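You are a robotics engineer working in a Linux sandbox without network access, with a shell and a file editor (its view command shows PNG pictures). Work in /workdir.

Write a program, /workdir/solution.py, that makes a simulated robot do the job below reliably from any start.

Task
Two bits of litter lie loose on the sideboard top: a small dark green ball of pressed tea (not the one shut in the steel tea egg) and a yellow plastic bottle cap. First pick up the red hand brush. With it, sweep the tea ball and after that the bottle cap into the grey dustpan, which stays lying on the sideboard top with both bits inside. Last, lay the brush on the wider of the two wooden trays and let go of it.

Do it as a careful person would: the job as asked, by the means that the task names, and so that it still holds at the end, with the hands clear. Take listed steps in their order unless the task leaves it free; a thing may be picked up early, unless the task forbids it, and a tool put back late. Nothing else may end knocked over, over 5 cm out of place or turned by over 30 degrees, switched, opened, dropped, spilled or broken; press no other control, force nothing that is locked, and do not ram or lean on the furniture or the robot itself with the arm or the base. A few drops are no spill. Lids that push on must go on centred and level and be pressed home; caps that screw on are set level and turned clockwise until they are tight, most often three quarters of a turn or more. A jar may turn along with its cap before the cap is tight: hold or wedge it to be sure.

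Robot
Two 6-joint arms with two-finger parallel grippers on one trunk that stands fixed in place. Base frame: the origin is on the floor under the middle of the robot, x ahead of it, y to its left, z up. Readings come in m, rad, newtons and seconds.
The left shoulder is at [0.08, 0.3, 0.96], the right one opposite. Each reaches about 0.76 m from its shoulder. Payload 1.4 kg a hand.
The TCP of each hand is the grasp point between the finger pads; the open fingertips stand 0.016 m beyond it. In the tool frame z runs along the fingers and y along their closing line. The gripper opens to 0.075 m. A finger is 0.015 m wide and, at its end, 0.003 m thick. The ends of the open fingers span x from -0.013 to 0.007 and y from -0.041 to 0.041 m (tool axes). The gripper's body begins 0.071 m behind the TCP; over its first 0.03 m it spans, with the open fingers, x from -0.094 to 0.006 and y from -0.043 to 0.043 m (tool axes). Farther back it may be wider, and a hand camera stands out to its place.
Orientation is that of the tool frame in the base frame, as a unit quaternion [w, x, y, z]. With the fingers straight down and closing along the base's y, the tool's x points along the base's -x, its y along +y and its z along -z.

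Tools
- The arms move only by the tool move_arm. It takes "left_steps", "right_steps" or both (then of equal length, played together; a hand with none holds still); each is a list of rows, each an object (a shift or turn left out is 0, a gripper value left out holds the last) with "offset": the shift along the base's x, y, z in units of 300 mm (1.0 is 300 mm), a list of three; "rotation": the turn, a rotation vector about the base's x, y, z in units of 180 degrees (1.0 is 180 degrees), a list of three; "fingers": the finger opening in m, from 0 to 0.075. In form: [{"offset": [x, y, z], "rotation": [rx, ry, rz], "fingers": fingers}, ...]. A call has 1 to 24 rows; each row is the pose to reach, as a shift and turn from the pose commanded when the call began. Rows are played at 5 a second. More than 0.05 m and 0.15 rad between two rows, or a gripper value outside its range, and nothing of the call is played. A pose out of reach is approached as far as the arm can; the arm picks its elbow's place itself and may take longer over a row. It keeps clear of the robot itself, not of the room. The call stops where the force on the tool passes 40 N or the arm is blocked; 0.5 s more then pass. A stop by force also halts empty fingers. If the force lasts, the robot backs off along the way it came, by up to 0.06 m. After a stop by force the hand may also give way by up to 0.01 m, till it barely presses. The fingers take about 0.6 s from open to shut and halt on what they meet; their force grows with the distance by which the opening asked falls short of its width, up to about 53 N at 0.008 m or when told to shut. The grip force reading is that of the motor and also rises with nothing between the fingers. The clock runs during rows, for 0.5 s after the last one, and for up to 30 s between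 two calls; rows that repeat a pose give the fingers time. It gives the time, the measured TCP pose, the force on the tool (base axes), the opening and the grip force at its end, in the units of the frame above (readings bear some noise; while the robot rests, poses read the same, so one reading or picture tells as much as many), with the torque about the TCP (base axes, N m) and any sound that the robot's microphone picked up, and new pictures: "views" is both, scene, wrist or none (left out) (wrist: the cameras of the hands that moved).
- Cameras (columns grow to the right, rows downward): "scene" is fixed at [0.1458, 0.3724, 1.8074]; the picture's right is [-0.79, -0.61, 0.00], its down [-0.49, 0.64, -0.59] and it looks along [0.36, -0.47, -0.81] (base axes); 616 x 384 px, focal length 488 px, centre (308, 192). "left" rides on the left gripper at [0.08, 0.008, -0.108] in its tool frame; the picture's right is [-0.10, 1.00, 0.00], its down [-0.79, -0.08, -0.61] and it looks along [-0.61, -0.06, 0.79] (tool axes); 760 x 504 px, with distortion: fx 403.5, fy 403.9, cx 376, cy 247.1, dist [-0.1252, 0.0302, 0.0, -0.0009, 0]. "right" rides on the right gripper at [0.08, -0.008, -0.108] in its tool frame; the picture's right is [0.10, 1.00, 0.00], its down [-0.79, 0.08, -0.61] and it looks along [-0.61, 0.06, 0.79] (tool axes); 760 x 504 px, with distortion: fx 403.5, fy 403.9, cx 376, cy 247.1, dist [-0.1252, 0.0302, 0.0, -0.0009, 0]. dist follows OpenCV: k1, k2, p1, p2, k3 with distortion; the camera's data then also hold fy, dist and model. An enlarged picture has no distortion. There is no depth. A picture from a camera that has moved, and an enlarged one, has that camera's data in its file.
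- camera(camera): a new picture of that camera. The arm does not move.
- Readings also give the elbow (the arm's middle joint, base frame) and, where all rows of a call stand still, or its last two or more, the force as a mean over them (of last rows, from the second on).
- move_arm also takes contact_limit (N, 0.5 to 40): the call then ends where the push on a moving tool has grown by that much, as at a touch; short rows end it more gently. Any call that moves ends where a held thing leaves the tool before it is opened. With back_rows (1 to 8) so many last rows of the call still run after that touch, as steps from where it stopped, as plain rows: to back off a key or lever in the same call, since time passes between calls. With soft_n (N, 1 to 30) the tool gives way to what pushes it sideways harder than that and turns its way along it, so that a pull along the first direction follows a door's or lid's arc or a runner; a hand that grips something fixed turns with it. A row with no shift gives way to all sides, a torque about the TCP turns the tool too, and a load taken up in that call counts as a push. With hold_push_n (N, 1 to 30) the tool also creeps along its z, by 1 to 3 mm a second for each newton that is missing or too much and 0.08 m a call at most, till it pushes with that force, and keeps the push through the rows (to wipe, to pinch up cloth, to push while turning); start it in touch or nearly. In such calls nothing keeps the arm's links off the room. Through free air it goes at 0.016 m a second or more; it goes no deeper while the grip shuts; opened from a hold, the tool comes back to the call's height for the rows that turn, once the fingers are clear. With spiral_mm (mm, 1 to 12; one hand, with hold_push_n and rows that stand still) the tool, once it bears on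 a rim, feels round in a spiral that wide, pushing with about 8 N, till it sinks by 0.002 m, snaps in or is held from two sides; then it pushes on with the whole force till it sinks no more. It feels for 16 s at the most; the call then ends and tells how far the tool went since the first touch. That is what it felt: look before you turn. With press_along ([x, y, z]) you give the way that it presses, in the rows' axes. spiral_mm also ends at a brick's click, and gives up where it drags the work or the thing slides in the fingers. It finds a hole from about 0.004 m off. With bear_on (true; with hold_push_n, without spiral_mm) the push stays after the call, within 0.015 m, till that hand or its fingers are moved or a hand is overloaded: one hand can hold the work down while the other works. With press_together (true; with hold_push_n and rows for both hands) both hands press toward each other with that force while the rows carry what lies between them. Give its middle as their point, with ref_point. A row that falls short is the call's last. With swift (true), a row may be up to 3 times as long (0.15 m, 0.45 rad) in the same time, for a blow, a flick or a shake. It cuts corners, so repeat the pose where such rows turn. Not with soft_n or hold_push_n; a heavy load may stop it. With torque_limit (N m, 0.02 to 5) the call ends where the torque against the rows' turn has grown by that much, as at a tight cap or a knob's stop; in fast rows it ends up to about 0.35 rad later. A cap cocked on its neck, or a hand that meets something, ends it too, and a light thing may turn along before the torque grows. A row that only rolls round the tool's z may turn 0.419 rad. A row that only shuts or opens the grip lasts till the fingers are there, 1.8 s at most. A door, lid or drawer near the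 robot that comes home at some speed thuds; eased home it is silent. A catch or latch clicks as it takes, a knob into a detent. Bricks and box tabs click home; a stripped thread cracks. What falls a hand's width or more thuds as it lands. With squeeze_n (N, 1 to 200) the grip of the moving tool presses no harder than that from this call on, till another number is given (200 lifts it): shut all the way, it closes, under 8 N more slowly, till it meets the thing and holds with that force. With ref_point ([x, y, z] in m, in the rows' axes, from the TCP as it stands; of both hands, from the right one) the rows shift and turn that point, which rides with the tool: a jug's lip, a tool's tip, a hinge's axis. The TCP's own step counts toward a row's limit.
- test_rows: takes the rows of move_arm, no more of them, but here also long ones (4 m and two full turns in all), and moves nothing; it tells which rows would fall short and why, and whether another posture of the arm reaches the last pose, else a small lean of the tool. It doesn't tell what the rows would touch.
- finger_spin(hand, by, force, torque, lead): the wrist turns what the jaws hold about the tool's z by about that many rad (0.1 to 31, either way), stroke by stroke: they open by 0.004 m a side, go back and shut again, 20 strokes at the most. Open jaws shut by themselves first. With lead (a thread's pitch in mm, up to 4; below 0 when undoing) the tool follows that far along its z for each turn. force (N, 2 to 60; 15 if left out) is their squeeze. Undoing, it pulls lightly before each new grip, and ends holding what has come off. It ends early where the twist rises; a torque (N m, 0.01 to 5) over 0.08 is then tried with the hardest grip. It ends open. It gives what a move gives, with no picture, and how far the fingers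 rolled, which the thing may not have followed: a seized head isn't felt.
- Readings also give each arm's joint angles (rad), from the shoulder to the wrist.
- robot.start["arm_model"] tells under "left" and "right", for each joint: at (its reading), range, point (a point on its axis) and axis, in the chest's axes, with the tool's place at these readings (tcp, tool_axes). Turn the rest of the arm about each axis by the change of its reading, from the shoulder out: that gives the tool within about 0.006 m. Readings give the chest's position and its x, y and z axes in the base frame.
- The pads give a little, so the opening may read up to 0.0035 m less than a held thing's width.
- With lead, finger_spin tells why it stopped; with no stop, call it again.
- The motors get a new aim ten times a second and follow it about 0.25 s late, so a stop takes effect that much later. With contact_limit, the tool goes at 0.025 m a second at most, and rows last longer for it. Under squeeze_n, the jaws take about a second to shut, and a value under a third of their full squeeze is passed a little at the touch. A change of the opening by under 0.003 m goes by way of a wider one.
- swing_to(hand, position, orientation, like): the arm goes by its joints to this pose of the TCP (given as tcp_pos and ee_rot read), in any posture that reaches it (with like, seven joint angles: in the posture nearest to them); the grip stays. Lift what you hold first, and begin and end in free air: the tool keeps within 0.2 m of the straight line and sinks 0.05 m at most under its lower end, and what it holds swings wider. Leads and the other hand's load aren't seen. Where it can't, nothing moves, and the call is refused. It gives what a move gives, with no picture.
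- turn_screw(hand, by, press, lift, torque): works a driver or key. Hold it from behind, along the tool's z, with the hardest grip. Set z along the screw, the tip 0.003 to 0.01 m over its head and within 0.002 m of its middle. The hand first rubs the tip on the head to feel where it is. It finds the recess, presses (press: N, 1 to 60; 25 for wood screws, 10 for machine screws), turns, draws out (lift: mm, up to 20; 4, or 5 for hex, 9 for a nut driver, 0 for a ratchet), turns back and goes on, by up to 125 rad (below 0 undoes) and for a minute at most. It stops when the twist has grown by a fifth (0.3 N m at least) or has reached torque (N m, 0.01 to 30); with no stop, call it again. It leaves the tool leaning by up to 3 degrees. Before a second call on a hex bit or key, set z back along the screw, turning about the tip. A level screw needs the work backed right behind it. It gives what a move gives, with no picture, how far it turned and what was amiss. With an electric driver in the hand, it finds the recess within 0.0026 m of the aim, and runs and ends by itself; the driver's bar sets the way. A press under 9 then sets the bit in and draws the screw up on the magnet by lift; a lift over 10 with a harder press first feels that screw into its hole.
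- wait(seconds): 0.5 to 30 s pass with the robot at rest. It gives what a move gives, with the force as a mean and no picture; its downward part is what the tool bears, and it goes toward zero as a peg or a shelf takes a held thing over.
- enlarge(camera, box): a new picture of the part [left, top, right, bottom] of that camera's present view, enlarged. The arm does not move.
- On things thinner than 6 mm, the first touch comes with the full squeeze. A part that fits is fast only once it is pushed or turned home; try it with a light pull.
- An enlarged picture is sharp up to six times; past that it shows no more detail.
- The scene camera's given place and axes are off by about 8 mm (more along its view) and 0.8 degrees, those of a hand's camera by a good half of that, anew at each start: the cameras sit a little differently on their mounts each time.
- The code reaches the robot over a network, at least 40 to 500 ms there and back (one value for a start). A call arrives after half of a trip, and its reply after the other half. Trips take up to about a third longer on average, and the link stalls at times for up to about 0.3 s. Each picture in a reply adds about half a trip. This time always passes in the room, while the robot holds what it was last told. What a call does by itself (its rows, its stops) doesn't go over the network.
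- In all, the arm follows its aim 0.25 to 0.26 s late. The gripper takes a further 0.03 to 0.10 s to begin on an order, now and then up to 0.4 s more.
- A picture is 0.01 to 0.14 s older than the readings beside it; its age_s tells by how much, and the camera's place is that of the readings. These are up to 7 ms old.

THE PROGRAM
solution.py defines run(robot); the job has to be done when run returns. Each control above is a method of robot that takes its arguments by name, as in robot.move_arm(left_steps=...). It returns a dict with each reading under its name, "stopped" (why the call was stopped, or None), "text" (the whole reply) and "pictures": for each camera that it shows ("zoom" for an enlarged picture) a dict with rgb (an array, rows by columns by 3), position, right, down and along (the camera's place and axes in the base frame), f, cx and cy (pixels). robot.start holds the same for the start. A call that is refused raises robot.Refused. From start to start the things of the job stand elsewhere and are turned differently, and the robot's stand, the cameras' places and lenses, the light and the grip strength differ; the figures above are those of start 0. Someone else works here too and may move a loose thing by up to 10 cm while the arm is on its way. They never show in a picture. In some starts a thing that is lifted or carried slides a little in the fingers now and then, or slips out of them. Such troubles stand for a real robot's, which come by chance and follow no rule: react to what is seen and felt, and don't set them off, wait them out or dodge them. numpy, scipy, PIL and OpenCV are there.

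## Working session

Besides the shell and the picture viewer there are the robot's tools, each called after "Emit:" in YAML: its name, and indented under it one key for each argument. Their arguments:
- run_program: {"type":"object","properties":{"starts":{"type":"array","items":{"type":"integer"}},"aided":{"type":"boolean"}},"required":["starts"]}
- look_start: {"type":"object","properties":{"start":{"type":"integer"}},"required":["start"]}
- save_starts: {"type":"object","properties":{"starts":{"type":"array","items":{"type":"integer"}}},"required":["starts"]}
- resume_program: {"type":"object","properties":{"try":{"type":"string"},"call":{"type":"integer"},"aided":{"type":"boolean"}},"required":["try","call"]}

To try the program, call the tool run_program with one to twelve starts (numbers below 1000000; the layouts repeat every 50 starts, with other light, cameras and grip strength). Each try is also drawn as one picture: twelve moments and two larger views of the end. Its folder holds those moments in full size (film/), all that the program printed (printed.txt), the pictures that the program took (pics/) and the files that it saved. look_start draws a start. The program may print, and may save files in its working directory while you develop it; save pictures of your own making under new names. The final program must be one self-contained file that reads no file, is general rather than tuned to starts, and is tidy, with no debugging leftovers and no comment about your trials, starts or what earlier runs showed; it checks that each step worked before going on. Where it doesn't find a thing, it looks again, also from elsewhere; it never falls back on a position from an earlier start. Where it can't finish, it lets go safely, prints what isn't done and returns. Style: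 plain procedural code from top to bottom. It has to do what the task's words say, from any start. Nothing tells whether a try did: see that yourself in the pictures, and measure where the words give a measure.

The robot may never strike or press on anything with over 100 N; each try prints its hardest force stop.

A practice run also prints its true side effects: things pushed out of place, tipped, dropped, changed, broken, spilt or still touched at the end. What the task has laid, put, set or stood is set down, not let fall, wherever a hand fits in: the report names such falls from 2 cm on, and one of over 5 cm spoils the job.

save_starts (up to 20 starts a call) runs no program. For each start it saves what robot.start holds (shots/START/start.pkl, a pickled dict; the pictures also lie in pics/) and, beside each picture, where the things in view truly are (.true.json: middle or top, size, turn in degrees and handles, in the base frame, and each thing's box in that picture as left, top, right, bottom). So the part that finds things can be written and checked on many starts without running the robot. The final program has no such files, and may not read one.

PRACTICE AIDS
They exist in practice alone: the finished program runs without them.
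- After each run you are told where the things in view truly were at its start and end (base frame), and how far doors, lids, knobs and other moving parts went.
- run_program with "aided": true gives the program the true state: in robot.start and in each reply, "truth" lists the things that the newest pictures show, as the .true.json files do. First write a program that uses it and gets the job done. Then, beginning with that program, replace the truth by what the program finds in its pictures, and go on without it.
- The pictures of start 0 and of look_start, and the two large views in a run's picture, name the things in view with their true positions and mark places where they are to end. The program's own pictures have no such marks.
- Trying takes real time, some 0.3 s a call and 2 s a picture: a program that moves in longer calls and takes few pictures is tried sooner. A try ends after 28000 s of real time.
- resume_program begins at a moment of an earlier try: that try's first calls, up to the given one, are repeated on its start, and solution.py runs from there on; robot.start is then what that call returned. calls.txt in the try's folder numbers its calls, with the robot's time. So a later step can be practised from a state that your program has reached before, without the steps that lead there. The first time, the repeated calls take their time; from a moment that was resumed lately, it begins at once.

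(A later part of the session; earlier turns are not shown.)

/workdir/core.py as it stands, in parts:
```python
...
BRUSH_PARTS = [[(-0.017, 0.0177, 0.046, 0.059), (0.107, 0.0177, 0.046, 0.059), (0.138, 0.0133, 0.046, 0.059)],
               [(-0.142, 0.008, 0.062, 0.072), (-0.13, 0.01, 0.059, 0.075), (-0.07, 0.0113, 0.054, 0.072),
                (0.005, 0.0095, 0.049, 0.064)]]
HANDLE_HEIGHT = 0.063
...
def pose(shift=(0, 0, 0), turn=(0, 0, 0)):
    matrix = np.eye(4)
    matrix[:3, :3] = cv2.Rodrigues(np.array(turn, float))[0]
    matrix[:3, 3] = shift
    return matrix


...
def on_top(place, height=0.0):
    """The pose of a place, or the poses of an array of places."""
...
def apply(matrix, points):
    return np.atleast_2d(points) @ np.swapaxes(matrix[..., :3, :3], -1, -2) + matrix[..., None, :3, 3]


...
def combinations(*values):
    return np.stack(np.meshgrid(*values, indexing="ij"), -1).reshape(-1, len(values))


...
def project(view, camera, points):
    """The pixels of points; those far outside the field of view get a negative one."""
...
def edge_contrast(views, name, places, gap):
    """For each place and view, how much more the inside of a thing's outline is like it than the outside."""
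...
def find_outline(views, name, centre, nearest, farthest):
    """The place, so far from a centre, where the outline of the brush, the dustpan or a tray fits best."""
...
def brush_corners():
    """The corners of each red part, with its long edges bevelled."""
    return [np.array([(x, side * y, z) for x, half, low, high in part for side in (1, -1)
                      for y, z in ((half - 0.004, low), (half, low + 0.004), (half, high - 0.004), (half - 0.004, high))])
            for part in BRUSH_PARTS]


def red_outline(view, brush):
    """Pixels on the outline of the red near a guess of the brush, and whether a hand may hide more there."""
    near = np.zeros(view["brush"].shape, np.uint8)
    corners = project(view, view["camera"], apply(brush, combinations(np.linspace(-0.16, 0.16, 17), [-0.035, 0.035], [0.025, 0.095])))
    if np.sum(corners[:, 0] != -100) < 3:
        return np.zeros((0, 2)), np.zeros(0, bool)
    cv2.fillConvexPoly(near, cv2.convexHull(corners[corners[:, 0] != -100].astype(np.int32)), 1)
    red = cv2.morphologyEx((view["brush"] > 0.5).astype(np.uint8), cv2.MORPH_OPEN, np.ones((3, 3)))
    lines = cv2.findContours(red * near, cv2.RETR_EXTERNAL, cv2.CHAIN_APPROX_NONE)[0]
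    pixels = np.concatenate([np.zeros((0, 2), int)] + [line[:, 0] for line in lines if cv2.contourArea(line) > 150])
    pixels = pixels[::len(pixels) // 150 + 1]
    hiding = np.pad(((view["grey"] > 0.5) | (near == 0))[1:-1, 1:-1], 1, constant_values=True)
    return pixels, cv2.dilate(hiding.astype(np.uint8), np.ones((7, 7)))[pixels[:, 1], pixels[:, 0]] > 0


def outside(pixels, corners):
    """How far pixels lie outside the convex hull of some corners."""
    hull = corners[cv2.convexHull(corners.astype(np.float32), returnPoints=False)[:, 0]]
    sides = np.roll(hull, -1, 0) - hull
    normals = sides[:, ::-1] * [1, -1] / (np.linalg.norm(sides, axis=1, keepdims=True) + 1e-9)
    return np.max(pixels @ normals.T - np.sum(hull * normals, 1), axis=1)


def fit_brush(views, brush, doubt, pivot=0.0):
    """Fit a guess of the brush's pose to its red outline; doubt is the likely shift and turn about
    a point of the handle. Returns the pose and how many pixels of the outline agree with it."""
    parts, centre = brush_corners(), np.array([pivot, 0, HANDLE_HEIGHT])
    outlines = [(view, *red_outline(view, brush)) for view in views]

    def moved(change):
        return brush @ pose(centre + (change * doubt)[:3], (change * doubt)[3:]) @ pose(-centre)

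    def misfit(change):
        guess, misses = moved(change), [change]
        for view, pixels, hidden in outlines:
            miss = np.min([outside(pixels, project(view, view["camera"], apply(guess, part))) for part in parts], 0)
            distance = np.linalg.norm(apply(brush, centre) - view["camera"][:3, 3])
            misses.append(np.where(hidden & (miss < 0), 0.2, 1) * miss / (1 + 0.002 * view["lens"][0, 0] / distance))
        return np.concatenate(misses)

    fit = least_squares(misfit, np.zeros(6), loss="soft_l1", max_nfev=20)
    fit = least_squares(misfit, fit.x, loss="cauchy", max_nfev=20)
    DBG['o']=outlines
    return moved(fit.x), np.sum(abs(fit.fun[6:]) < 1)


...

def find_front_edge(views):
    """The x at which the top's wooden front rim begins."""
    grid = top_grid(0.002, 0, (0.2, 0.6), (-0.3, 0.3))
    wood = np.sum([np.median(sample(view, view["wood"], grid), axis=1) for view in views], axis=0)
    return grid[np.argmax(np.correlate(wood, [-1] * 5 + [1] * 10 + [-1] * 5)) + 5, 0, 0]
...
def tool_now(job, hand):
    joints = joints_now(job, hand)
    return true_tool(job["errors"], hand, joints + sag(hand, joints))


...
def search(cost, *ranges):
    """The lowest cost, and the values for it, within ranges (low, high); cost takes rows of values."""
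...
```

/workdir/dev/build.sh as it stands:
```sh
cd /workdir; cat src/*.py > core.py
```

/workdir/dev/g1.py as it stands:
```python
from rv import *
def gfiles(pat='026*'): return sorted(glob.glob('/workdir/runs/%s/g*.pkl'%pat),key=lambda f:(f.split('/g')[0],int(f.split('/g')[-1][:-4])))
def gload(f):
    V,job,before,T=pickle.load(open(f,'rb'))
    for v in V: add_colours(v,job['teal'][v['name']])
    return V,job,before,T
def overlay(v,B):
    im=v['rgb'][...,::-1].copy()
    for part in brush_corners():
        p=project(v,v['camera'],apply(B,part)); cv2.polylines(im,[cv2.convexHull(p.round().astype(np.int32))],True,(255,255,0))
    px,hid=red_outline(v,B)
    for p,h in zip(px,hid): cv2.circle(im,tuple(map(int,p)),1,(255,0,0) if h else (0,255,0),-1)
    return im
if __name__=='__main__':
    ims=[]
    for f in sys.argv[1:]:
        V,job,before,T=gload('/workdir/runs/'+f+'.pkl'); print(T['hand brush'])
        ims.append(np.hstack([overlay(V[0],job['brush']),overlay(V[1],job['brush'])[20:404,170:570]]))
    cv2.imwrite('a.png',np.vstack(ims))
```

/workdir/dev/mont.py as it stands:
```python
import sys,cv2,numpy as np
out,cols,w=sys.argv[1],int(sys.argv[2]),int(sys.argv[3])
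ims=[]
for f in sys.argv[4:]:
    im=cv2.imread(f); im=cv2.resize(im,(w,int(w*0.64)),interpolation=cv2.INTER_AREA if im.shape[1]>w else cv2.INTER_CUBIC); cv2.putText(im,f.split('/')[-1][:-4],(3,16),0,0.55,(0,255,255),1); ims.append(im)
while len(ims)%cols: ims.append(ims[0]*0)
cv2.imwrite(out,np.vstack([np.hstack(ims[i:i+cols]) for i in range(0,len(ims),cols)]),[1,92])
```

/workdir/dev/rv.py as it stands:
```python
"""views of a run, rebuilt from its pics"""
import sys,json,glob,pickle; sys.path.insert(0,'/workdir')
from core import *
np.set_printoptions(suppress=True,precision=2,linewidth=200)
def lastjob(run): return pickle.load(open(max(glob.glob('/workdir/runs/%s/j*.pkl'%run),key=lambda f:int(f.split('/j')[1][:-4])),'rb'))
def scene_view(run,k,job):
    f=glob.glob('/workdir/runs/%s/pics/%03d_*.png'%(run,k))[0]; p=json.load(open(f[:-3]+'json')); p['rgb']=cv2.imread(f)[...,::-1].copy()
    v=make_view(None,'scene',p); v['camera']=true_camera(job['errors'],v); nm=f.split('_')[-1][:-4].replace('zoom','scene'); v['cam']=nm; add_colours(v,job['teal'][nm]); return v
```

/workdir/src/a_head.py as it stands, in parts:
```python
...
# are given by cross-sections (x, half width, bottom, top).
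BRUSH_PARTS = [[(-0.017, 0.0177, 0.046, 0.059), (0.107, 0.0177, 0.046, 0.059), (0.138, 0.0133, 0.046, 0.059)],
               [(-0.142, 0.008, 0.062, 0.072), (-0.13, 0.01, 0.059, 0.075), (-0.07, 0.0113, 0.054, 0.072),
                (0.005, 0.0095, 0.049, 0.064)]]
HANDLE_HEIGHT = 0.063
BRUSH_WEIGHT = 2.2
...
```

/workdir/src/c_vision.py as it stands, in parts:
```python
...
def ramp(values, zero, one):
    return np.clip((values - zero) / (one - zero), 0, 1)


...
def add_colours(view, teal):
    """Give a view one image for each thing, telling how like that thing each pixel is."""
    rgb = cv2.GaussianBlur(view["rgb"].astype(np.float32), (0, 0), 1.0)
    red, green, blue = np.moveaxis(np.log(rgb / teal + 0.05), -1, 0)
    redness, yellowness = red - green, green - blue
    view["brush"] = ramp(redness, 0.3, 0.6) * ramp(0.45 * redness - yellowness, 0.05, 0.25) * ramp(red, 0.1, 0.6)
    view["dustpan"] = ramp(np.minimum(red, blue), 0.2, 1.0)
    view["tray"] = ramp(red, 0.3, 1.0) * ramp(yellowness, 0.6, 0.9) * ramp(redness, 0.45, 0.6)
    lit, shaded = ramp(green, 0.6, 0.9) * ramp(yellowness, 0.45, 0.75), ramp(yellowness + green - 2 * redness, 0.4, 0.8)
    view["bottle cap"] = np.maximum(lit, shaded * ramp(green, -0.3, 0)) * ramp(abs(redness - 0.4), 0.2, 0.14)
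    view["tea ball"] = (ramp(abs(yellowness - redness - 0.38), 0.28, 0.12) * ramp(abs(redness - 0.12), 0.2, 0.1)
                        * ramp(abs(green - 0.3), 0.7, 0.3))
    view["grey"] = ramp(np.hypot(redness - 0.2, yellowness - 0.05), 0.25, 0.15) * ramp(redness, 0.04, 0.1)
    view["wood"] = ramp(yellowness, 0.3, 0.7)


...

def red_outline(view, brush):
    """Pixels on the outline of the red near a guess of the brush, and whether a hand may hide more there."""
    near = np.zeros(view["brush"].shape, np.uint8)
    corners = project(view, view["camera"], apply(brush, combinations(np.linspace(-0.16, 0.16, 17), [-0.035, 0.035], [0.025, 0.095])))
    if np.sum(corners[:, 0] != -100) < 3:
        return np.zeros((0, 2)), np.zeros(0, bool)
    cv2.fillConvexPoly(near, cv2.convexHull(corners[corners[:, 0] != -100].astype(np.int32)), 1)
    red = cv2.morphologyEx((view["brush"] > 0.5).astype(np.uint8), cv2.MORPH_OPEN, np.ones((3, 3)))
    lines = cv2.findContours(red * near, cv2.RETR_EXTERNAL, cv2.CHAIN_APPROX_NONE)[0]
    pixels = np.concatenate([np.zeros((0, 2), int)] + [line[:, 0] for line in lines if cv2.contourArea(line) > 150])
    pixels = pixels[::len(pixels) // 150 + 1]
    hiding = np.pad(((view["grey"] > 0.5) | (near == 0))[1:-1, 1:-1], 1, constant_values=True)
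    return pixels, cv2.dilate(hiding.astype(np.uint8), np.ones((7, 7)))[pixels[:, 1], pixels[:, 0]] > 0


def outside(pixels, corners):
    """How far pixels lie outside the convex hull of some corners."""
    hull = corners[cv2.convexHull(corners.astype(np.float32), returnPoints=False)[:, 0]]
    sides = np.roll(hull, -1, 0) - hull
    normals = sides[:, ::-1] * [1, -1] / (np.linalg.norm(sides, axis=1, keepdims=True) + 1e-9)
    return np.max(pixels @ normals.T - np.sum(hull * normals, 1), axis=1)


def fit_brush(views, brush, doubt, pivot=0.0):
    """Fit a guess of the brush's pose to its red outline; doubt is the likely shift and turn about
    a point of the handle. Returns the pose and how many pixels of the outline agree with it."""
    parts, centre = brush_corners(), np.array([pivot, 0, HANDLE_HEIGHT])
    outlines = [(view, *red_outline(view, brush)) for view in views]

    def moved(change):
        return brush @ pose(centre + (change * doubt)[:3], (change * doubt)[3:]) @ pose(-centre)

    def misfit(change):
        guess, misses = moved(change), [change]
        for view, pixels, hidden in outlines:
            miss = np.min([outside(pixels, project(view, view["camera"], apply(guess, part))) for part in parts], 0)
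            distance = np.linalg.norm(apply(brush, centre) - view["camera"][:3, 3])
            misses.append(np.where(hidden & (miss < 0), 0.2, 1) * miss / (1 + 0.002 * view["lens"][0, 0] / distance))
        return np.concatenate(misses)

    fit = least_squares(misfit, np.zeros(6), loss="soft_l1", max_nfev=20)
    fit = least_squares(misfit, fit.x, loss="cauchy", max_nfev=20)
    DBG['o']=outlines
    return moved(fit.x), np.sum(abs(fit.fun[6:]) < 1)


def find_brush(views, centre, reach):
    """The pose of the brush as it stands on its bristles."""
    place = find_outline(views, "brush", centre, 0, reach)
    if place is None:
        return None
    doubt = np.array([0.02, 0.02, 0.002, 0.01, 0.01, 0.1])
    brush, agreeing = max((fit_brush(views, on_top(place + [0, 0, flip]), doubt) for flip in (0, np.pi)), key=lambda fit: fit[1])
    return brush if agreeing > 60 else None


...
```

View /workdir/dev/a.png

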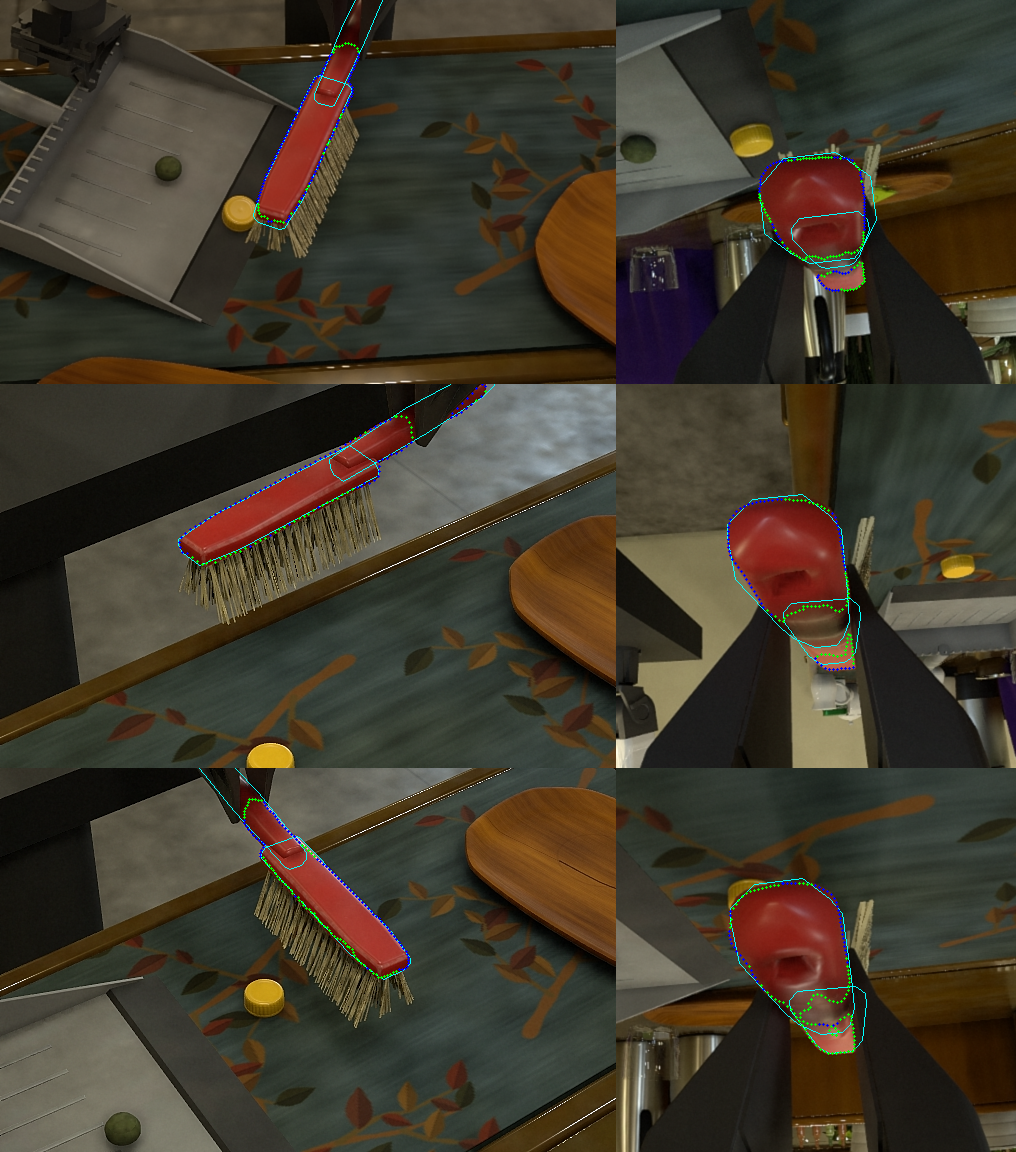

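```bash
cd /workdir; python3 - <<'E'
s=open('src/c_vision.py').read()
a=s.index('def fit_brush'); b=s.index('def find_front_edge')
s=s[:a]+'''def fit_brush(views, brush, doubt, pivot=0.0, pitches=(0,)):
    """Fit a guess of the brush's pose to its red outline, beginning at each of some pitches; doubt is the likely
    shift and turn about a point of the handle. Returns the pose and how many pixels agree with it."""
    (head, handle), centre = brush_corners(), np.array([pivot, 0, HANDLE_HEIGHT])
    outlines = [(view, *red_outline(view, brush)) for view in views]
    outlines = [outline for outline in outlines if len(outline[1])]

    def moved(change):
        return brush @ pose(centre + change[:3] * doubt[:3], change[3:6] * doubt[3:]) @ pose(-centre)

    def misfit(change):
        guess, misses = moved(change), [3 * change]
        for (view, pixels, hidden), shift in zip(outlines, change[6:].reshape(-1, 2)):
            camera = view["camera"] @ pose(np.r_[0.0015 * shift, 0])
            off_head, off_handle = (outside(pixels, project(view, camera, apply(guess, part))) for part in (head, handle))
            distances = np.linalg.norm(apply(brush, [[0.1, 0, 0.06], [-0.13, 0, 0.06]]) - camera[:3, 3], axis=1)
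            blur = 1 + 0.001 * view["lens"][0, 0] / np.interp(off_head - off_handle, [-5, 5], distances)
            miss = np.minimum(off_head, off_handle) / blur
            misses.append(np.where(hidden & (miss < 0), 0.5, 1) * np.sign(miss) * np.sqrt(np.log1p(miss ** 2)))
        return np.concatenate(misses)

    count = 6 + 2 * len(outlines)
    fit = min((least_squares(misfit, np.eye(count)[4] * pitch / doubt[4], max_nfev=20) for pitch in pitches), key=lambda fit: fit.cost)
    return moved(fit.x), np.sum(abs(fit.fun[count:]) < 0.8)


def find_brush(views, centre, reach):
    """The pose of the brush as it stands on its bristles."""
    place = find_outline(views, "brush", centre, 0, reach)
    if place is None:
        return None
    views = [views[best] for best in np.argsort(-edge_contrast(views, "brush", place[None], 0.006)[0])[:3]]
    doubt = np.array([0.02, 0.02, 0.001, 0.005, 0.005, 0.1])
    brush, agreeing = max((fit_brush(views, on_top(place + [0, 0, flip]), doubt) for flip in (0, np.pi)), key=lambda fit: fit[1])
    return brush if agreeing > 60 else None


'''+s[b:]
s=s.replace("[-0.035, 0.035], [0.025, 0.095]","[-0.035, 0.035], [0.015, 0.105]")
open('src/c_vision.py','w').write(s)
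E
sh dev/build.sh; cd dev; cat > g2.py <<'E'
from g1 import *
import core,time
def truepitch(t):
    p=np.arcsin(np.clip((t['foot_top_z'][1]-t['foot_top_z'][0])/.2945,0,1))-np.arctan2(.078,.284)
    return np.sign(t['handles'][0][2]-t['centre'][2]-.024)*np.radians(t['tilt']), (t['handles'][0][2]-t['centre'][2]-.024)/.084
def data(pat='026*'):
    for f in gfiles(pat):
        V,job,before,T=gload(f)
        if abs(before[1,3])<1e-9: nominal=before
        yield f,V,job,nominal,T
if __name__=='__main__':
    last=None; E=[]; t0=time.time()
    for f,V,job,nominal,T in data():
        t=T['hand brush']; tool=tool_now(job,'left'); run=f.split('/')[-2]
        B,n=fit_brush(V,tool@np.linalg.inv(nominal),np.array([0.008,0.001,0.005,0.01,0.12,0.01]),nominal[0,3],(-.1,0,.1,.2))
        tp=np.mean(truepitch(t)); pitch=lambda B:-np.arcsin(B[2,0]); zt=t['centre'][2]-.039-.064*tp
        e=[(np.degrees(pitch(X)-tp),(apply(X,[.064,0,0])[0,2]-zt)*1e3) for X in(job['brush'],B)]; E.append(e)
        if run!=last: print('\n'+run,end=': '); last=run
        print('%d:%.0f,%.0f'%(np.degrees(tp-pitch(tool@np.linalg.inv(nominal))),*e[1]),end='  ')
    print('\nmean',np.mean(E,0).ravel(),'sd',np.std(E,0).ravel(),(time.time()-t0)/len(E))
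E
python3 g2.py
```

```text
026_start0: 0:-0,1  0:0,3  0:0,0  0:0,1  -1:0,0  0:-1,2  0:-0,1  0:0,0  
026_start114: 1:-2,4  0:-1,4  0:0,1  0:1,3  0:-0,1  0:-0,2  0:0,-3  
026_start126: 0:1,-1  0:0,1  0:-1,4  7:-1,4  7:3,-9  5:2,0  5:1,2  
026_start13: 0:-0,1  0:0,1  0:1,1  0:0,3  0:1,0  0:1,1  0:4,-6  0:3,-3  0:4,-8  0:4,-5  0:4,-9  0:3,-4  0:4,-9  0:5,-9  1:1,-0  
026_start22: 0:0,1  3:-0,0  
026_start35: 0:-0,1  -1:3,-5  0:1,-1  -1:2,-2  -1:6,-14  0:-8,27  0:-8,28  0:5,-13  0:6,-15  0:-7,23  0:5,-12  0:5,-13  0:-9,30  
026_start8: 0:0,-0  0:1,-2  0:0,1  0:-0,1  
026_start9: 0:-1,0  0:-1,0  0:-0,0  0:-0,-2  0:2,-2  2:-1,-1  
mean [ 1.69 -3.44  0.64  0.14] sd [2.82 6.96 2.96 8.52] 0.644454413844693
```

```bash
cd /workdir/dev; cat > g3.py <<'E'
from g2 import *
rows=[]
for pat,ks in(('026_start35',(0,1,3,4,6)),('026_start13',(2,4,5,6,14)),('026_start126',(2,3,4,5,6))):
    ims=[]
    for k,(f,V,job,nominal,T) in enumerate(data(pat)):
        if k in ks: ims.append(overlay(V[1],tool_now(job,'left')@np.linalg.inv(nominal))[110:340,260:460])
    rows.append(np.hstack(ims))
cv2.imwrite('a.png',np.vstack(rows))
E
python3 g3.py
```

```text
(no output)
```

View /workdir/dev/a.png

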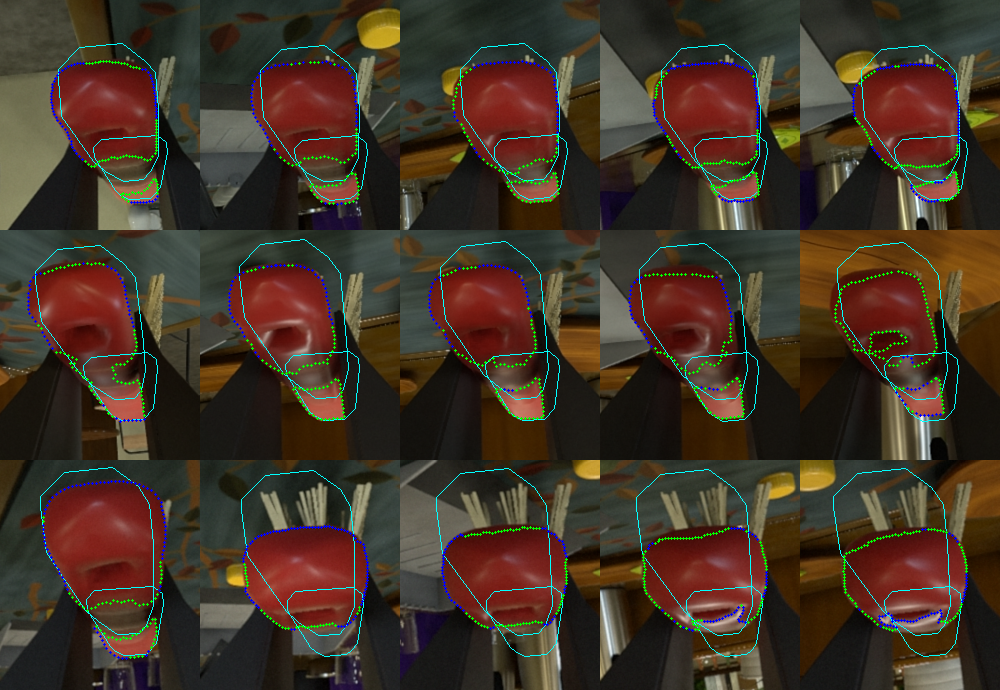

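```bash
cd /workdir; python3 - <<'E'
s=open('src/c_vision.py').read()
a=s.index('def red_outline'); b=s.index('def find_brush')
s=s[:a]+'''def outside(pixels, corners):
    """How far pixels lie outside the convex hull of some corners."""
    hull = corners[cv2.convexHull(corners.astype(np.float32), returnPoints=False)[:, 0]]
    sides = np.roll(hull, -1, 0) - hull
    normals = sides[:, ::-1] * [1, -1] / (np.linalg.norm(sides, axis=1, keepdims=True) + 1e-9)
    return np.max(pixels @ normals.T - np.sum(hull * normals, 1), axis=1)


def red_outline(view, brush):
    """Pixels on the outline of the red near a guess of the brush, but not in the bays that gloss makes."""
    box = combinations(np.linspace(-0.16, 0.16, 17), [-0.035, 0.035], [0.015, 0.105])
    corners = project(view, view["camera"], apply(brush, box))
    near = np.zeros(view["brush"].shape, np.uint8)
    if np.any(corners != -100):
        cv2.fillConvexPoly(near, cv2.convexHull(corners[corners[:, 0] != -100].astype(np.int32)), 1)
    red = cv2.morphologyEx(near * (view["brush"] > 0.5), cv2.MORPH_OPEN, np.ones((3, 3)))
    lines = [line[:, 0] for line in cv2.findContours(red, cv2.RETR_EXTERNAL, cv2.CHAIN_APPROX_NONE)[0] if cv2.contourArea(line) > 150]
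    if not lines:
        return []
    pixels = np.concatenate(lines)
    pixels = pixels[(outside(pixels, pixels) > -6) & np.all((pixels > 0) & (pixels + 1 < red.shape[::-1]), axis=1)]
    return pixels[::len(pixels) // 150 + 1]


def fit_brush(views, brush, doubt, pivot=(0, 0, HANDLE_HEIGHT), pitches=(0,)):
    """Fit a guess of the brush's pose to its red outline, beginning at each of some pitches; doubt is the likely
    shift and turn about a point of the handle. Returns the pose and how many pixels agree with it."""
    head, handle = brush_corners()
    outlines = [(view, pixels) for view in views if len(pixels := red_outline(view, brush))]

    def moved(change):
        return brush @ pose(pivot + change[:3] * doubt[:3], change[3:6] * doubt[3:]) @ pose(np.negative(pivot))

    def misfit(change):
        guess, misses = moved(change), [4 * change]
        for (view, pixels), shift in zip(outlines, change[6:].reshape(-1, 2)):
            distances = np.linalg.norm(apply(brush, [[0.1, 0, 0.06], [-0.13, 0, 0.06]]) - view["camera"][:3, 3], axis=1)
            off_head, off_handle = (outside(pixels + 0.002 * view["lens"][0, 0] * shift,
                                            project(view, view["camera"], apply(guess, part))) for part in (head, handle))
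            blur = 1 + 0.0006 * view["lens"][0, 0] / np.interp(off_head - off_handle, [-5, 5], distances)
            miss = np.minimum(off_head, off_handle) / blur
            misses.append(np.sign(miss) * np.sqrt(np.log1p(miss ** 2)))
        return np.concatenate(misses)

    count = 6 + 2 * len(outlines)
    fits = [least_squares(misfit, np.eye(count)[4] * pitch / doubt[4], max_nfev=20) for pitch in pitches]
    fit = min(fits, key=lambda fit: fit.cost)
    return moved(fit.x), np.sum(abs(fit.fun[count:]) < 0.8)


'''+s[b:]
s=s.replace('''    view["grey"] = ramp(np.hypot(redness - 0.2, yellowness - 0.05), 0.25, 0.15) * ramp(redness, 0.04, 0.1)\n''','')
open('src/c_vision.py','w').write(s)
E
sh dev/build.sh; cd dev; cat > g4.py <<'E'
from g2 import *
D=[];runs=[]
for f,V,job,nominal,T in data():
    run=(f.split('/')[-2],round(nominal[0,3],3))
    if run not in runs: runs.append(run); k=0
    k+=1
    if k>5: continue
    B=tool_now(job,'left')@np.linalg.inv(nominal); dp=np.mean(truepitch(T['hand brush']))+np.arcsin(B[2,0]); c=nominal[:3,3]
    if abs(dp)>.03: B=B@pose(c,[0,dp,0])@pose(-c)
    for v in V[:2]:
        px=red_outline(v,B)
        if len(px): D.append(({k:v[k] for k in('camera','lens','dist','name')},px[::2],B,runs.index(run)))
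P0=np.array([s for p in BRUSH_PARTS for s in p]); n=P0.size
def mis(x):
    P=P0+x[:n].reshape(-1,4)*.003; core.BRUSH_PARTS=[P[:3],P[3:]]; H=brush_corners(); out=[3*x[:n],10*x[n:]]
    o=x[n:].reshape(-1,5)
    for v,px,B,r in D:
        G=B@pose(o[r,:3]*.002); d=np.linalg.norm(apply(B,[[0.1,0,0.06],[-0.13,0,0.06]])-v['camera'][:3,3],axis=1)
        a,b=(outside(px+(v['name']=='scene')*o[r,3:]*.003*v['lens'][0,0],project(v,v['camera'],apply(G,p))) for p in H)
        m=np.minimum(a,b)/(1+.0006*v['lens'][0,0]/np.interp(a-b,[-5,5],d)); out.append(np.sign(m)*np.sqrt(np.log1p(m*m)))
    return np.concatenate(out)
x0=np.zeros(n+5*len(runs)); r=least_squares(mis,x0,max_nfev=25)
print(np.sum(mis(x0)**2)/2,r.cost); print((P0+r.x[:n].reshape(-1,4)*.003)*1e3); print((r.x[n:].reshape(-1,5)*[2,2,2,3,3]).round(1).T)
E
python3 g4.py
```

```text
4005.1443652395874 3019.9514857130785
[[ -16.21   15.98   44.86   61.97]
 [ 106.72   16.61   45.05   62.03]
 [ 137.32   13.05   47.02   60.29]
 [-142.56    8.39   64.85   73.29]
 [-132.57   10.1    60.45   76.04]
 [ -70.04   10.23   54.17   73.33]
 [  11.61   15.36   51.55   62.93]]
[[-0.9 -0.   0.8  0.2 -0.1  0.1  0.7 -0.3 -0.1 -0.4 -0.   0.2]
 [ 0.3 -0.4  0.3 -0.3  0.9 -0.  -1.2 -0.2 -0.8 -0.7 -0.6  0.3]
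 [-2.1  0.   1.1 -0.   0.5  0.1  0.5 -1.2  0.8 -0.2  0.3  0.7]
 [-0.9  0.6  1.9  0.4 -0.   0.1 -0.5  0.6  0.1 -0.5 -0.1  0.5]
 [ 0.5  0.2 -0.  -0.1  0.3  0.4 -1.  -1.7  0.7  1.   0.6  0.3]]
```

```bash
cd /workdir; python3 - <<'E'
s=open('src/a_head.py').read()
a=s.index('BRUSH_PARTS ='); b=s.index('HANDLE_HEIGHT =')
s=s[:a]+'''BRUSH_PARTS = [[(-0.0165, 0.0165, 0.045, 0.062), (0.107, 0.0166, 0.045, 0.062), (0.1375, 0.013, 0.047, 0.0603)],
               [(-0.1425, 0.0084, 0.0648, 0.0733), (-0.1325, 0.0101, 0.0605, 0.076), (-0.07, 0.0105, 0.0542, 0.0733),
                (0.005, 0.011, 0.051, 0.064)]]
'''+s[b:]
open('src/a_head.py','w').write(s)
s=open('dev/g2.py').read()
s=s.replace("        B,n=fit_brush(V,tool@np.linalg.inv(nominal),np.array([0.008,0.001,0.005,0.01,0.12,0.01]),nominal[0,3],(-.1,0,.1,.2))\n",
"""        B,n=fit_brush(V,tool@np.linalg.inv(nominal),np.array(eval(sys.argv[1])),nominal[:3,3],(0,.1,.2))
""")
open('dev/g2.py','w').write(s)
E
sh dev/build.sh; cd dev; python3 g2.py "[.003,.001,.0015,.005,.12,.005]" & python3 g2.py "[.002,.0007,.0007,.003,.12,.003]" | tail -1; wait
```

```text
026_start0: 0:-0,1  0:-0,2  0:-0,0  0:-0,2  -1:0,0  0:-1,2  0:-1,3  0:-0,0  
026_start114: 1:-1,2  0:-1,4  0:0,0  0:1,1  0:-0,-2  0:-0,1  0:0,-5  
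026_start126: 0:-0,0  0:-1,2  0:-1,3  7:-1,2  7:1,-3  5:1,1  5:1,2  
026_start13: 0:-0,-1  0:-0,-1  0:1,-0  0:0,2  0:1,-1  0:1,-0  0:1,-1  0:1,-1  0:3,-4  0:2,-1  0:3,-5  0:1,-1  0:3,-5  0:3,-4  1:1,-1  
026_start22: 0:0,1  3:-1,1  
026_start35: 0:-1,-1  -1:2,-5  0:1,-3  -1:2,-5  -1:6,-17  0:5,-16  0:2,-5  0:0,-1  0:5,-16  0:-0,1  0:0,0  0:0,-0  0:5,-15  
026_start8: 0:0,-2  0:0,-3  0:0,-0  0:-0,-1  
026_start9: 0:-0,-1  0:-0,-1  0:-0,-2  0:-0,-2  0:2,-3  2:-2,-3  
mean [ 1.69 -3.44  0.69 -1.68] sd [2.82 6.96 1.59 4.36] 0.588273452174279
mean [ 1.69 -3.44  0.3  -0.65] sd [2.82 6.96 1.37 3.71] 0.5908903767985683
```

```bash
cd /workdir; python3 - <<'E'
s=open('dev/g2.py').read()
s=s.replace("        B,n=fit_brush(V,tool@np.linalg.inv(nominal),np.array(eval(sys.argv[1])),nominal[:3,3],(0,.1,.2))\n",
"""        if nominal is not globals().get('ln'):
            ln=nominal; seat=np.linalg.inv(fit_brush(V,tool@np.linalg.inv(nominal),np.array([.003,.002,.003,.005,.01,.005]),nominal[:3,3])[0])@tool
        B,n=fit_brush(V,tool@np.linalg.inv(seat),np.array(eval(sys.argv[1])),seat[:3,3],(0,.1,.2))
""")
open('dev/g2.py','w').write(s)
s=open('src/c_vision.py').read()
s=s.replace("misses.append(np.sign(miss) * np.sqrt(","misses.append(np.where(miss > 0, 1.5, -1) * np.sqrt(")
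open('src/c_vision.py','w').write(s)
E
cd dev; python3 g2.py "[.001,.0005,.0005,.003,.12,.003]" | grep -E "35|13|mean" & sleep 3; sh build.sh; python3 g2.py "[.001,.0005,.0005,.003,.12,.003]" ; wait
```

```text
026_start13: 0:-0,-1  0:-0,-0  0:1,-0  0:0,3  0:1,-1  0:1,-0  0:1,-1  0:1,-1  0:2,-2  0:2,-1  0:2,-3  0:1,-1  0:2,-4  0:2,-3  1:1,-2  
026_start35: 0:-1,-1  -1:1,-2  0:1,-3  -1:2,-5  -1:3,-7  0:2,-6  0:2,-5  0:0,-1  0:1,-1  0:-0,1  0:0,0  0:0,-1  0:2,-5  
mean [ 1.69 -3.44  0.41 -1.01] sd [2.82 6.96 1.01 2.07] 0.493847789302949

026_start0: 0:-1,-0  0:-0,1  0:-0,-1  0:0,-1  -1:0,-1  0:-1,0  0:-0,-1  0:-0,-2  
026_start114: 1:-1,3  0:-1,4  0:0,1  0:1,2  0:-1,-1  0:-0,1  0:-0,-3  
026_start126: 0:-0,1  0:-1,3  0:-1,4  7:-1,3  7:1,-1  5:1,1  5:1,1  
026_start13: 0:-0,-0  0:-0,0  0:1,-0  0:0,3  0:1,-1  0:1,-0  0:1,-0  0:1,0  0:1,-1  0:1,-1  0:2,-2  0:1,-1  0:2,-3  0:2,-2  1:1,-2  
026_start22: 0:0,1  3:-1,1  
026_start35: 0:-1,-0  -1:1,-2  0:1,-3  -1:2,-4  -1:1,-3  0:1,-2  0:0,0  0:0,-1  0:0,-0  0:-1,3  0:-0,1  0:0,-0  0:0,0  
026_start8: 0:0,-2  0:0,-3  0:-0,-0  0:-0,-1  
026_start9: 0:-1,0  0:-1,-0  0:-0,-1  0:-0,-1  0:2,-2  2:-2,-2  
mean [ 1.69 -3.44  0.2  -0.26] sd [2.82 6.96 0.84 1.76] 0.47474931516954977
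```

```bash
cd /workdir; grep -v aim runs/026_start22/trace.txt | sed -n '12,24p' | cut -c1-250; grep -B3 '!!' runs/026_start114/trace.txt | cut -c1-250; tail -7 runs/026_start9/trace.txt | cut -c1-150;  grep -B2 -A2 '!!' runs/026_start126/trace.txt | cut -c1-150
```

```text
 65 SWEEP_IN tea ball
 68   dustpan (597 -273 0) s[42. 22.  1.] err (-9 -1 0) tilt0 f0
 73   dustpan (597 -272 0) s[33. 19. 28.] err (-9 0 0) tilt0 f0
 77  pinched True w2.9 [-218.   60.   38.] y-90 t11 l0
 80  tea ball NOT SEEN s37.0 true (408 -54 -24) tilt0 f0
 80  bottle cap (462 -74 0) s104.0 err (-8 -4 0) tilt0 f0 pan [-133.  199.]
 84  tea ball (404 -64 0) s100.0 err (-4 -10 0) tilt0 f0 pan [-191.  210.]
 84  plan 20 bottle cap (462 -74 1) [  11. -133.] pan False
 85  !! move_arm None None time: 144.7 left_tcp_pos: [0.3778, -0.0782, 0.9718] left_ee_rot: [0.318, -0.003, 0.948, 0.018] left_wrist_force: [-4.5, 13.7, -3.2] left_torque: [-0.27, 0.26, -
 89 SWEEP_IN tea ball
 92  tea ball (402 -54 0) s101.0 err (-6 0 0) tilt0 f0 pan [-193.  220.]
 92  bottle cap (458 -66 0) s117.0 err (-12 4 0) tilt0 f0 pan [-137.  207.]
 92  plan 19 bottle cap (458 -66 -3) [  13. -122.] pan False
      aim -36 10 est -36 10 true -27 f 5 t 1 z7 cap -56 t6
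      aim -44  8 est -45 10 true -36 f 5 t 1 z8 cap -63 t0
      aim -53  7 est -53 10 true -44 f 5 t 1 z8 cap -71 t0
268  !! move_arm None None time: 328.4 left_tcp_pos: [0.3521, -0.1857, 0.963] left_ee_rot: [0.343, 0.077, 0.934, -0.069] left_wrist_force: [-4.6, 9.5, -5.7] left_torque: [-0.02, 0.17, 0.0
226  grip [-69.  -1.  55.] y1 t40 l4 w21.8 agree 205 h33 true f38 t5 err [-5. -6. -2.]
226  wide tray (741 192 -76) s[63. 39.  6.] err (-3 -5 0) tilt0 f0
226  stand (706 195 -32)
233 LAY_BRUSH
236  brush (680 184 -48) s[50. -1.  0.] err (-18 -15 6) tilt86 f5
236  wide tray (742 193 -75) s[69. 28.  2.] err (-2 -4 1) tilt0 f0
236 time 269 cpu 62
234  grip [-73.  -1.  58.] y0 t44 l7 w21.7 agree 242 h51 true f38 t7 err [-9.  0.  4.] panerr (-8 1 0)
234  bottle cap (674 62 0) s98.0 err (-11 4 0) tilt0 f0 pan [116.  37.]
277  !! move_arm stopped in row 1 (left hand): the arm was blocked; the commanded pose is now the measured one None time: 414.3 left_tcp_pos: [0.5348,
282 SWEEP_IN bottle cap
285  tea ball (634 -170 0) s99.0 err (5 -7 0) tilt0 f4 pan [-119.   28.]
```

```bash
cd /workdir; cat > dev/lip.py <<'E'
import sys,re,glob
for d in sys.argv[1:]:
  for f in sorted(glob.glob('/workdir/runs/%s/trace.txt'%d)):
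    for blk in open(f).read().split(' lip ')[1:]:
        R=re.findall(r'true\s+(-?\d+) f\s*(-?\d+) t\s*(\d+) z(-?\d+) cap\s+(-?\d+) t(\d+)',blk)
        m=re.search(r'bottle cap (\(.*?\)|NOT SEEN).*?tilt(\d+) f(-?\d+)( pan .*)?',blk)
        print(f.split('start')[1][:-10].ljust(3),' '.join('%s/%s:%s%s'%(b,z,c,'^'+t if int(t)>12 else '') for b,_,_,z,c,t in R[1:]),'=>',m and m.groups()[1::2])
E
python3 dev/lip.py 026_start{8,0,114,9,13,126}; grep -E "plan|bottle cap" runs/026_start13/trace.txt | sed -n '15,29p' | cut -c1-100
```

```text
8   45/0:22 36/0:15 32/0:15 26/4:13 2/13:-45^170 -4/14:-47^171 -12/14:-48^172 -18/12:-49^172 -26/12:-52^173 -34/8:-62^180 -44/8:-70^180 -51/7:-77^180 => ('180', ' pan [-109.   59.]')
0   40/0:14 35/1:14 27/8:12^14 18/18:8^38 3/28:-4^80 -4/28:-3^80 -11/27:-4^82 -18/24:-4^81 -28/18:-5^80 -30/19:-5^83 -58/4:56^90 => ('90', None)
0   34/1:45^90 34/0:46^90 24/2:45^89 13/8:45^89 6/13:45^89 -1/21:45^89 -8/11:45^89 -18/14:45^89 -26/14:45^89 -36/15:45^89 -42/14:45^89 -52/8:45^89 => ('89', ' pan [ 39. -98.]')
0   40/1:9^90 30/1:3^90 25/1:0^88 12/4:-13^90 3/8:-22^91 -3/8:-29^94 -12/5:-37^95 -19/6:-43^90 -24/6:-65^90 -34/7:-89^90 -44/7:-89^90 => ('90', ' pan [ -95. -111.]')
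114 46/-1:29 38/-1:21 33/0:15 30/1:14 19/11:11^24 0/11:-27 -11/9:-39 -15/10:-42 -20/9:-47 -27/7:-56 -36/8:-63 -44/8:-71 => ('0', ' pan [-112.   51.]')
9   45/0:26 36/0:16 31/0:15 26/5:14 4/13:-29^170 -1/13:-29^170 -10/14:-32^170 -15/15:-35^170 -23/16:-37^170 -31/15:-38^170 -41/13:-38^170 -49/10:-38^170 => ('180', ' pan [-68.  64.]')
13  46/0:20 39/0:15 34/0:15 28/1:14 10/10:-16 0/13:-21 -7/15:-21 -13/15:-21 -20/15:-22 -28/15:-22 -35/13:-22 -45/10:-22 => ('4', ' pan [-16.  21.]')
13  24/1:-2 14/2:-11 5/7:-18 -1/9:-21 -11/11:-30 -21/12:-35 -29/13:-38 -36/15:-39 -48/14:-40 => ('11', ' pan [-33.   1.]')
13  -10/7:-43 -19/7:-45 -28/11:-54 -39/11:-62 -46/12:-66 => ('0', ' pan [-68.  11.]')
13  -27/12:-67 -36/12:-67 -47/12:-68 => ('0', ' pan [-70.   9.]')
272  plan 0 bottle cap (520 -96 -3) [67. 92.] pan (542 -81 88)
278  bottle cap (520 -96 0) s60.0 err (-11 -20 0) tilt4 f0 pan [-16.  21.]
310 SWEEP_IN bottle cap
313  bottle cap (540 -114 0) s88.0 err (6 11 0) tilt11 f4 pan [-33.   1.]
313  plan 0 bottle cap (540 -114 -2) [89. 76.] pan (542 -81 88)
319  bottle cap (528 -128 0) s95.0 err (-6 -3 0) tilt11 f4 pan [-48.  12.]
319 SWEEP_IN bottle cap
322  bottle cap (528 -128 0) s95.0 err (-6 -3 0) tilt11 f4 pan [-48.  12.]
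322  plan 0 bottle cap (528 -128 -2) [77. 62.] pan (542 -81 88)
328  bottle cap (540 -114 0) s87.0 err (6 11 0) tilt11 f4 pan [-33.   1.]
328 SWEEP_IN bottle cap
331  bottle cap (538 -114 0) s89.0 err (4 11 0) tilt11 f4 pan [-33.   3.]
331  plan 0 bottle cap (538 -114 -2) [86. 76.] pan (542 -81 88)
337  bottle cap (528 -128 0) s100.0 err (-6 -3 0) tilt11 f4 pan [-48.  12.]
337 SWEEP_IN bottle cap
```

```bash
cd /workdir; Q=$(ls runs/026_start126/pics/*zoom.png | tail -7 | head -3); R=$(ls runs/026_start126/pics/*.png | tail -14 | head -2);  python3 dev/mont.py dev/a.jpg 3 480 $Q $R $(ls runs/026_start9/pics/*zoom.png | tail -1)
```

```text
(no output)
```

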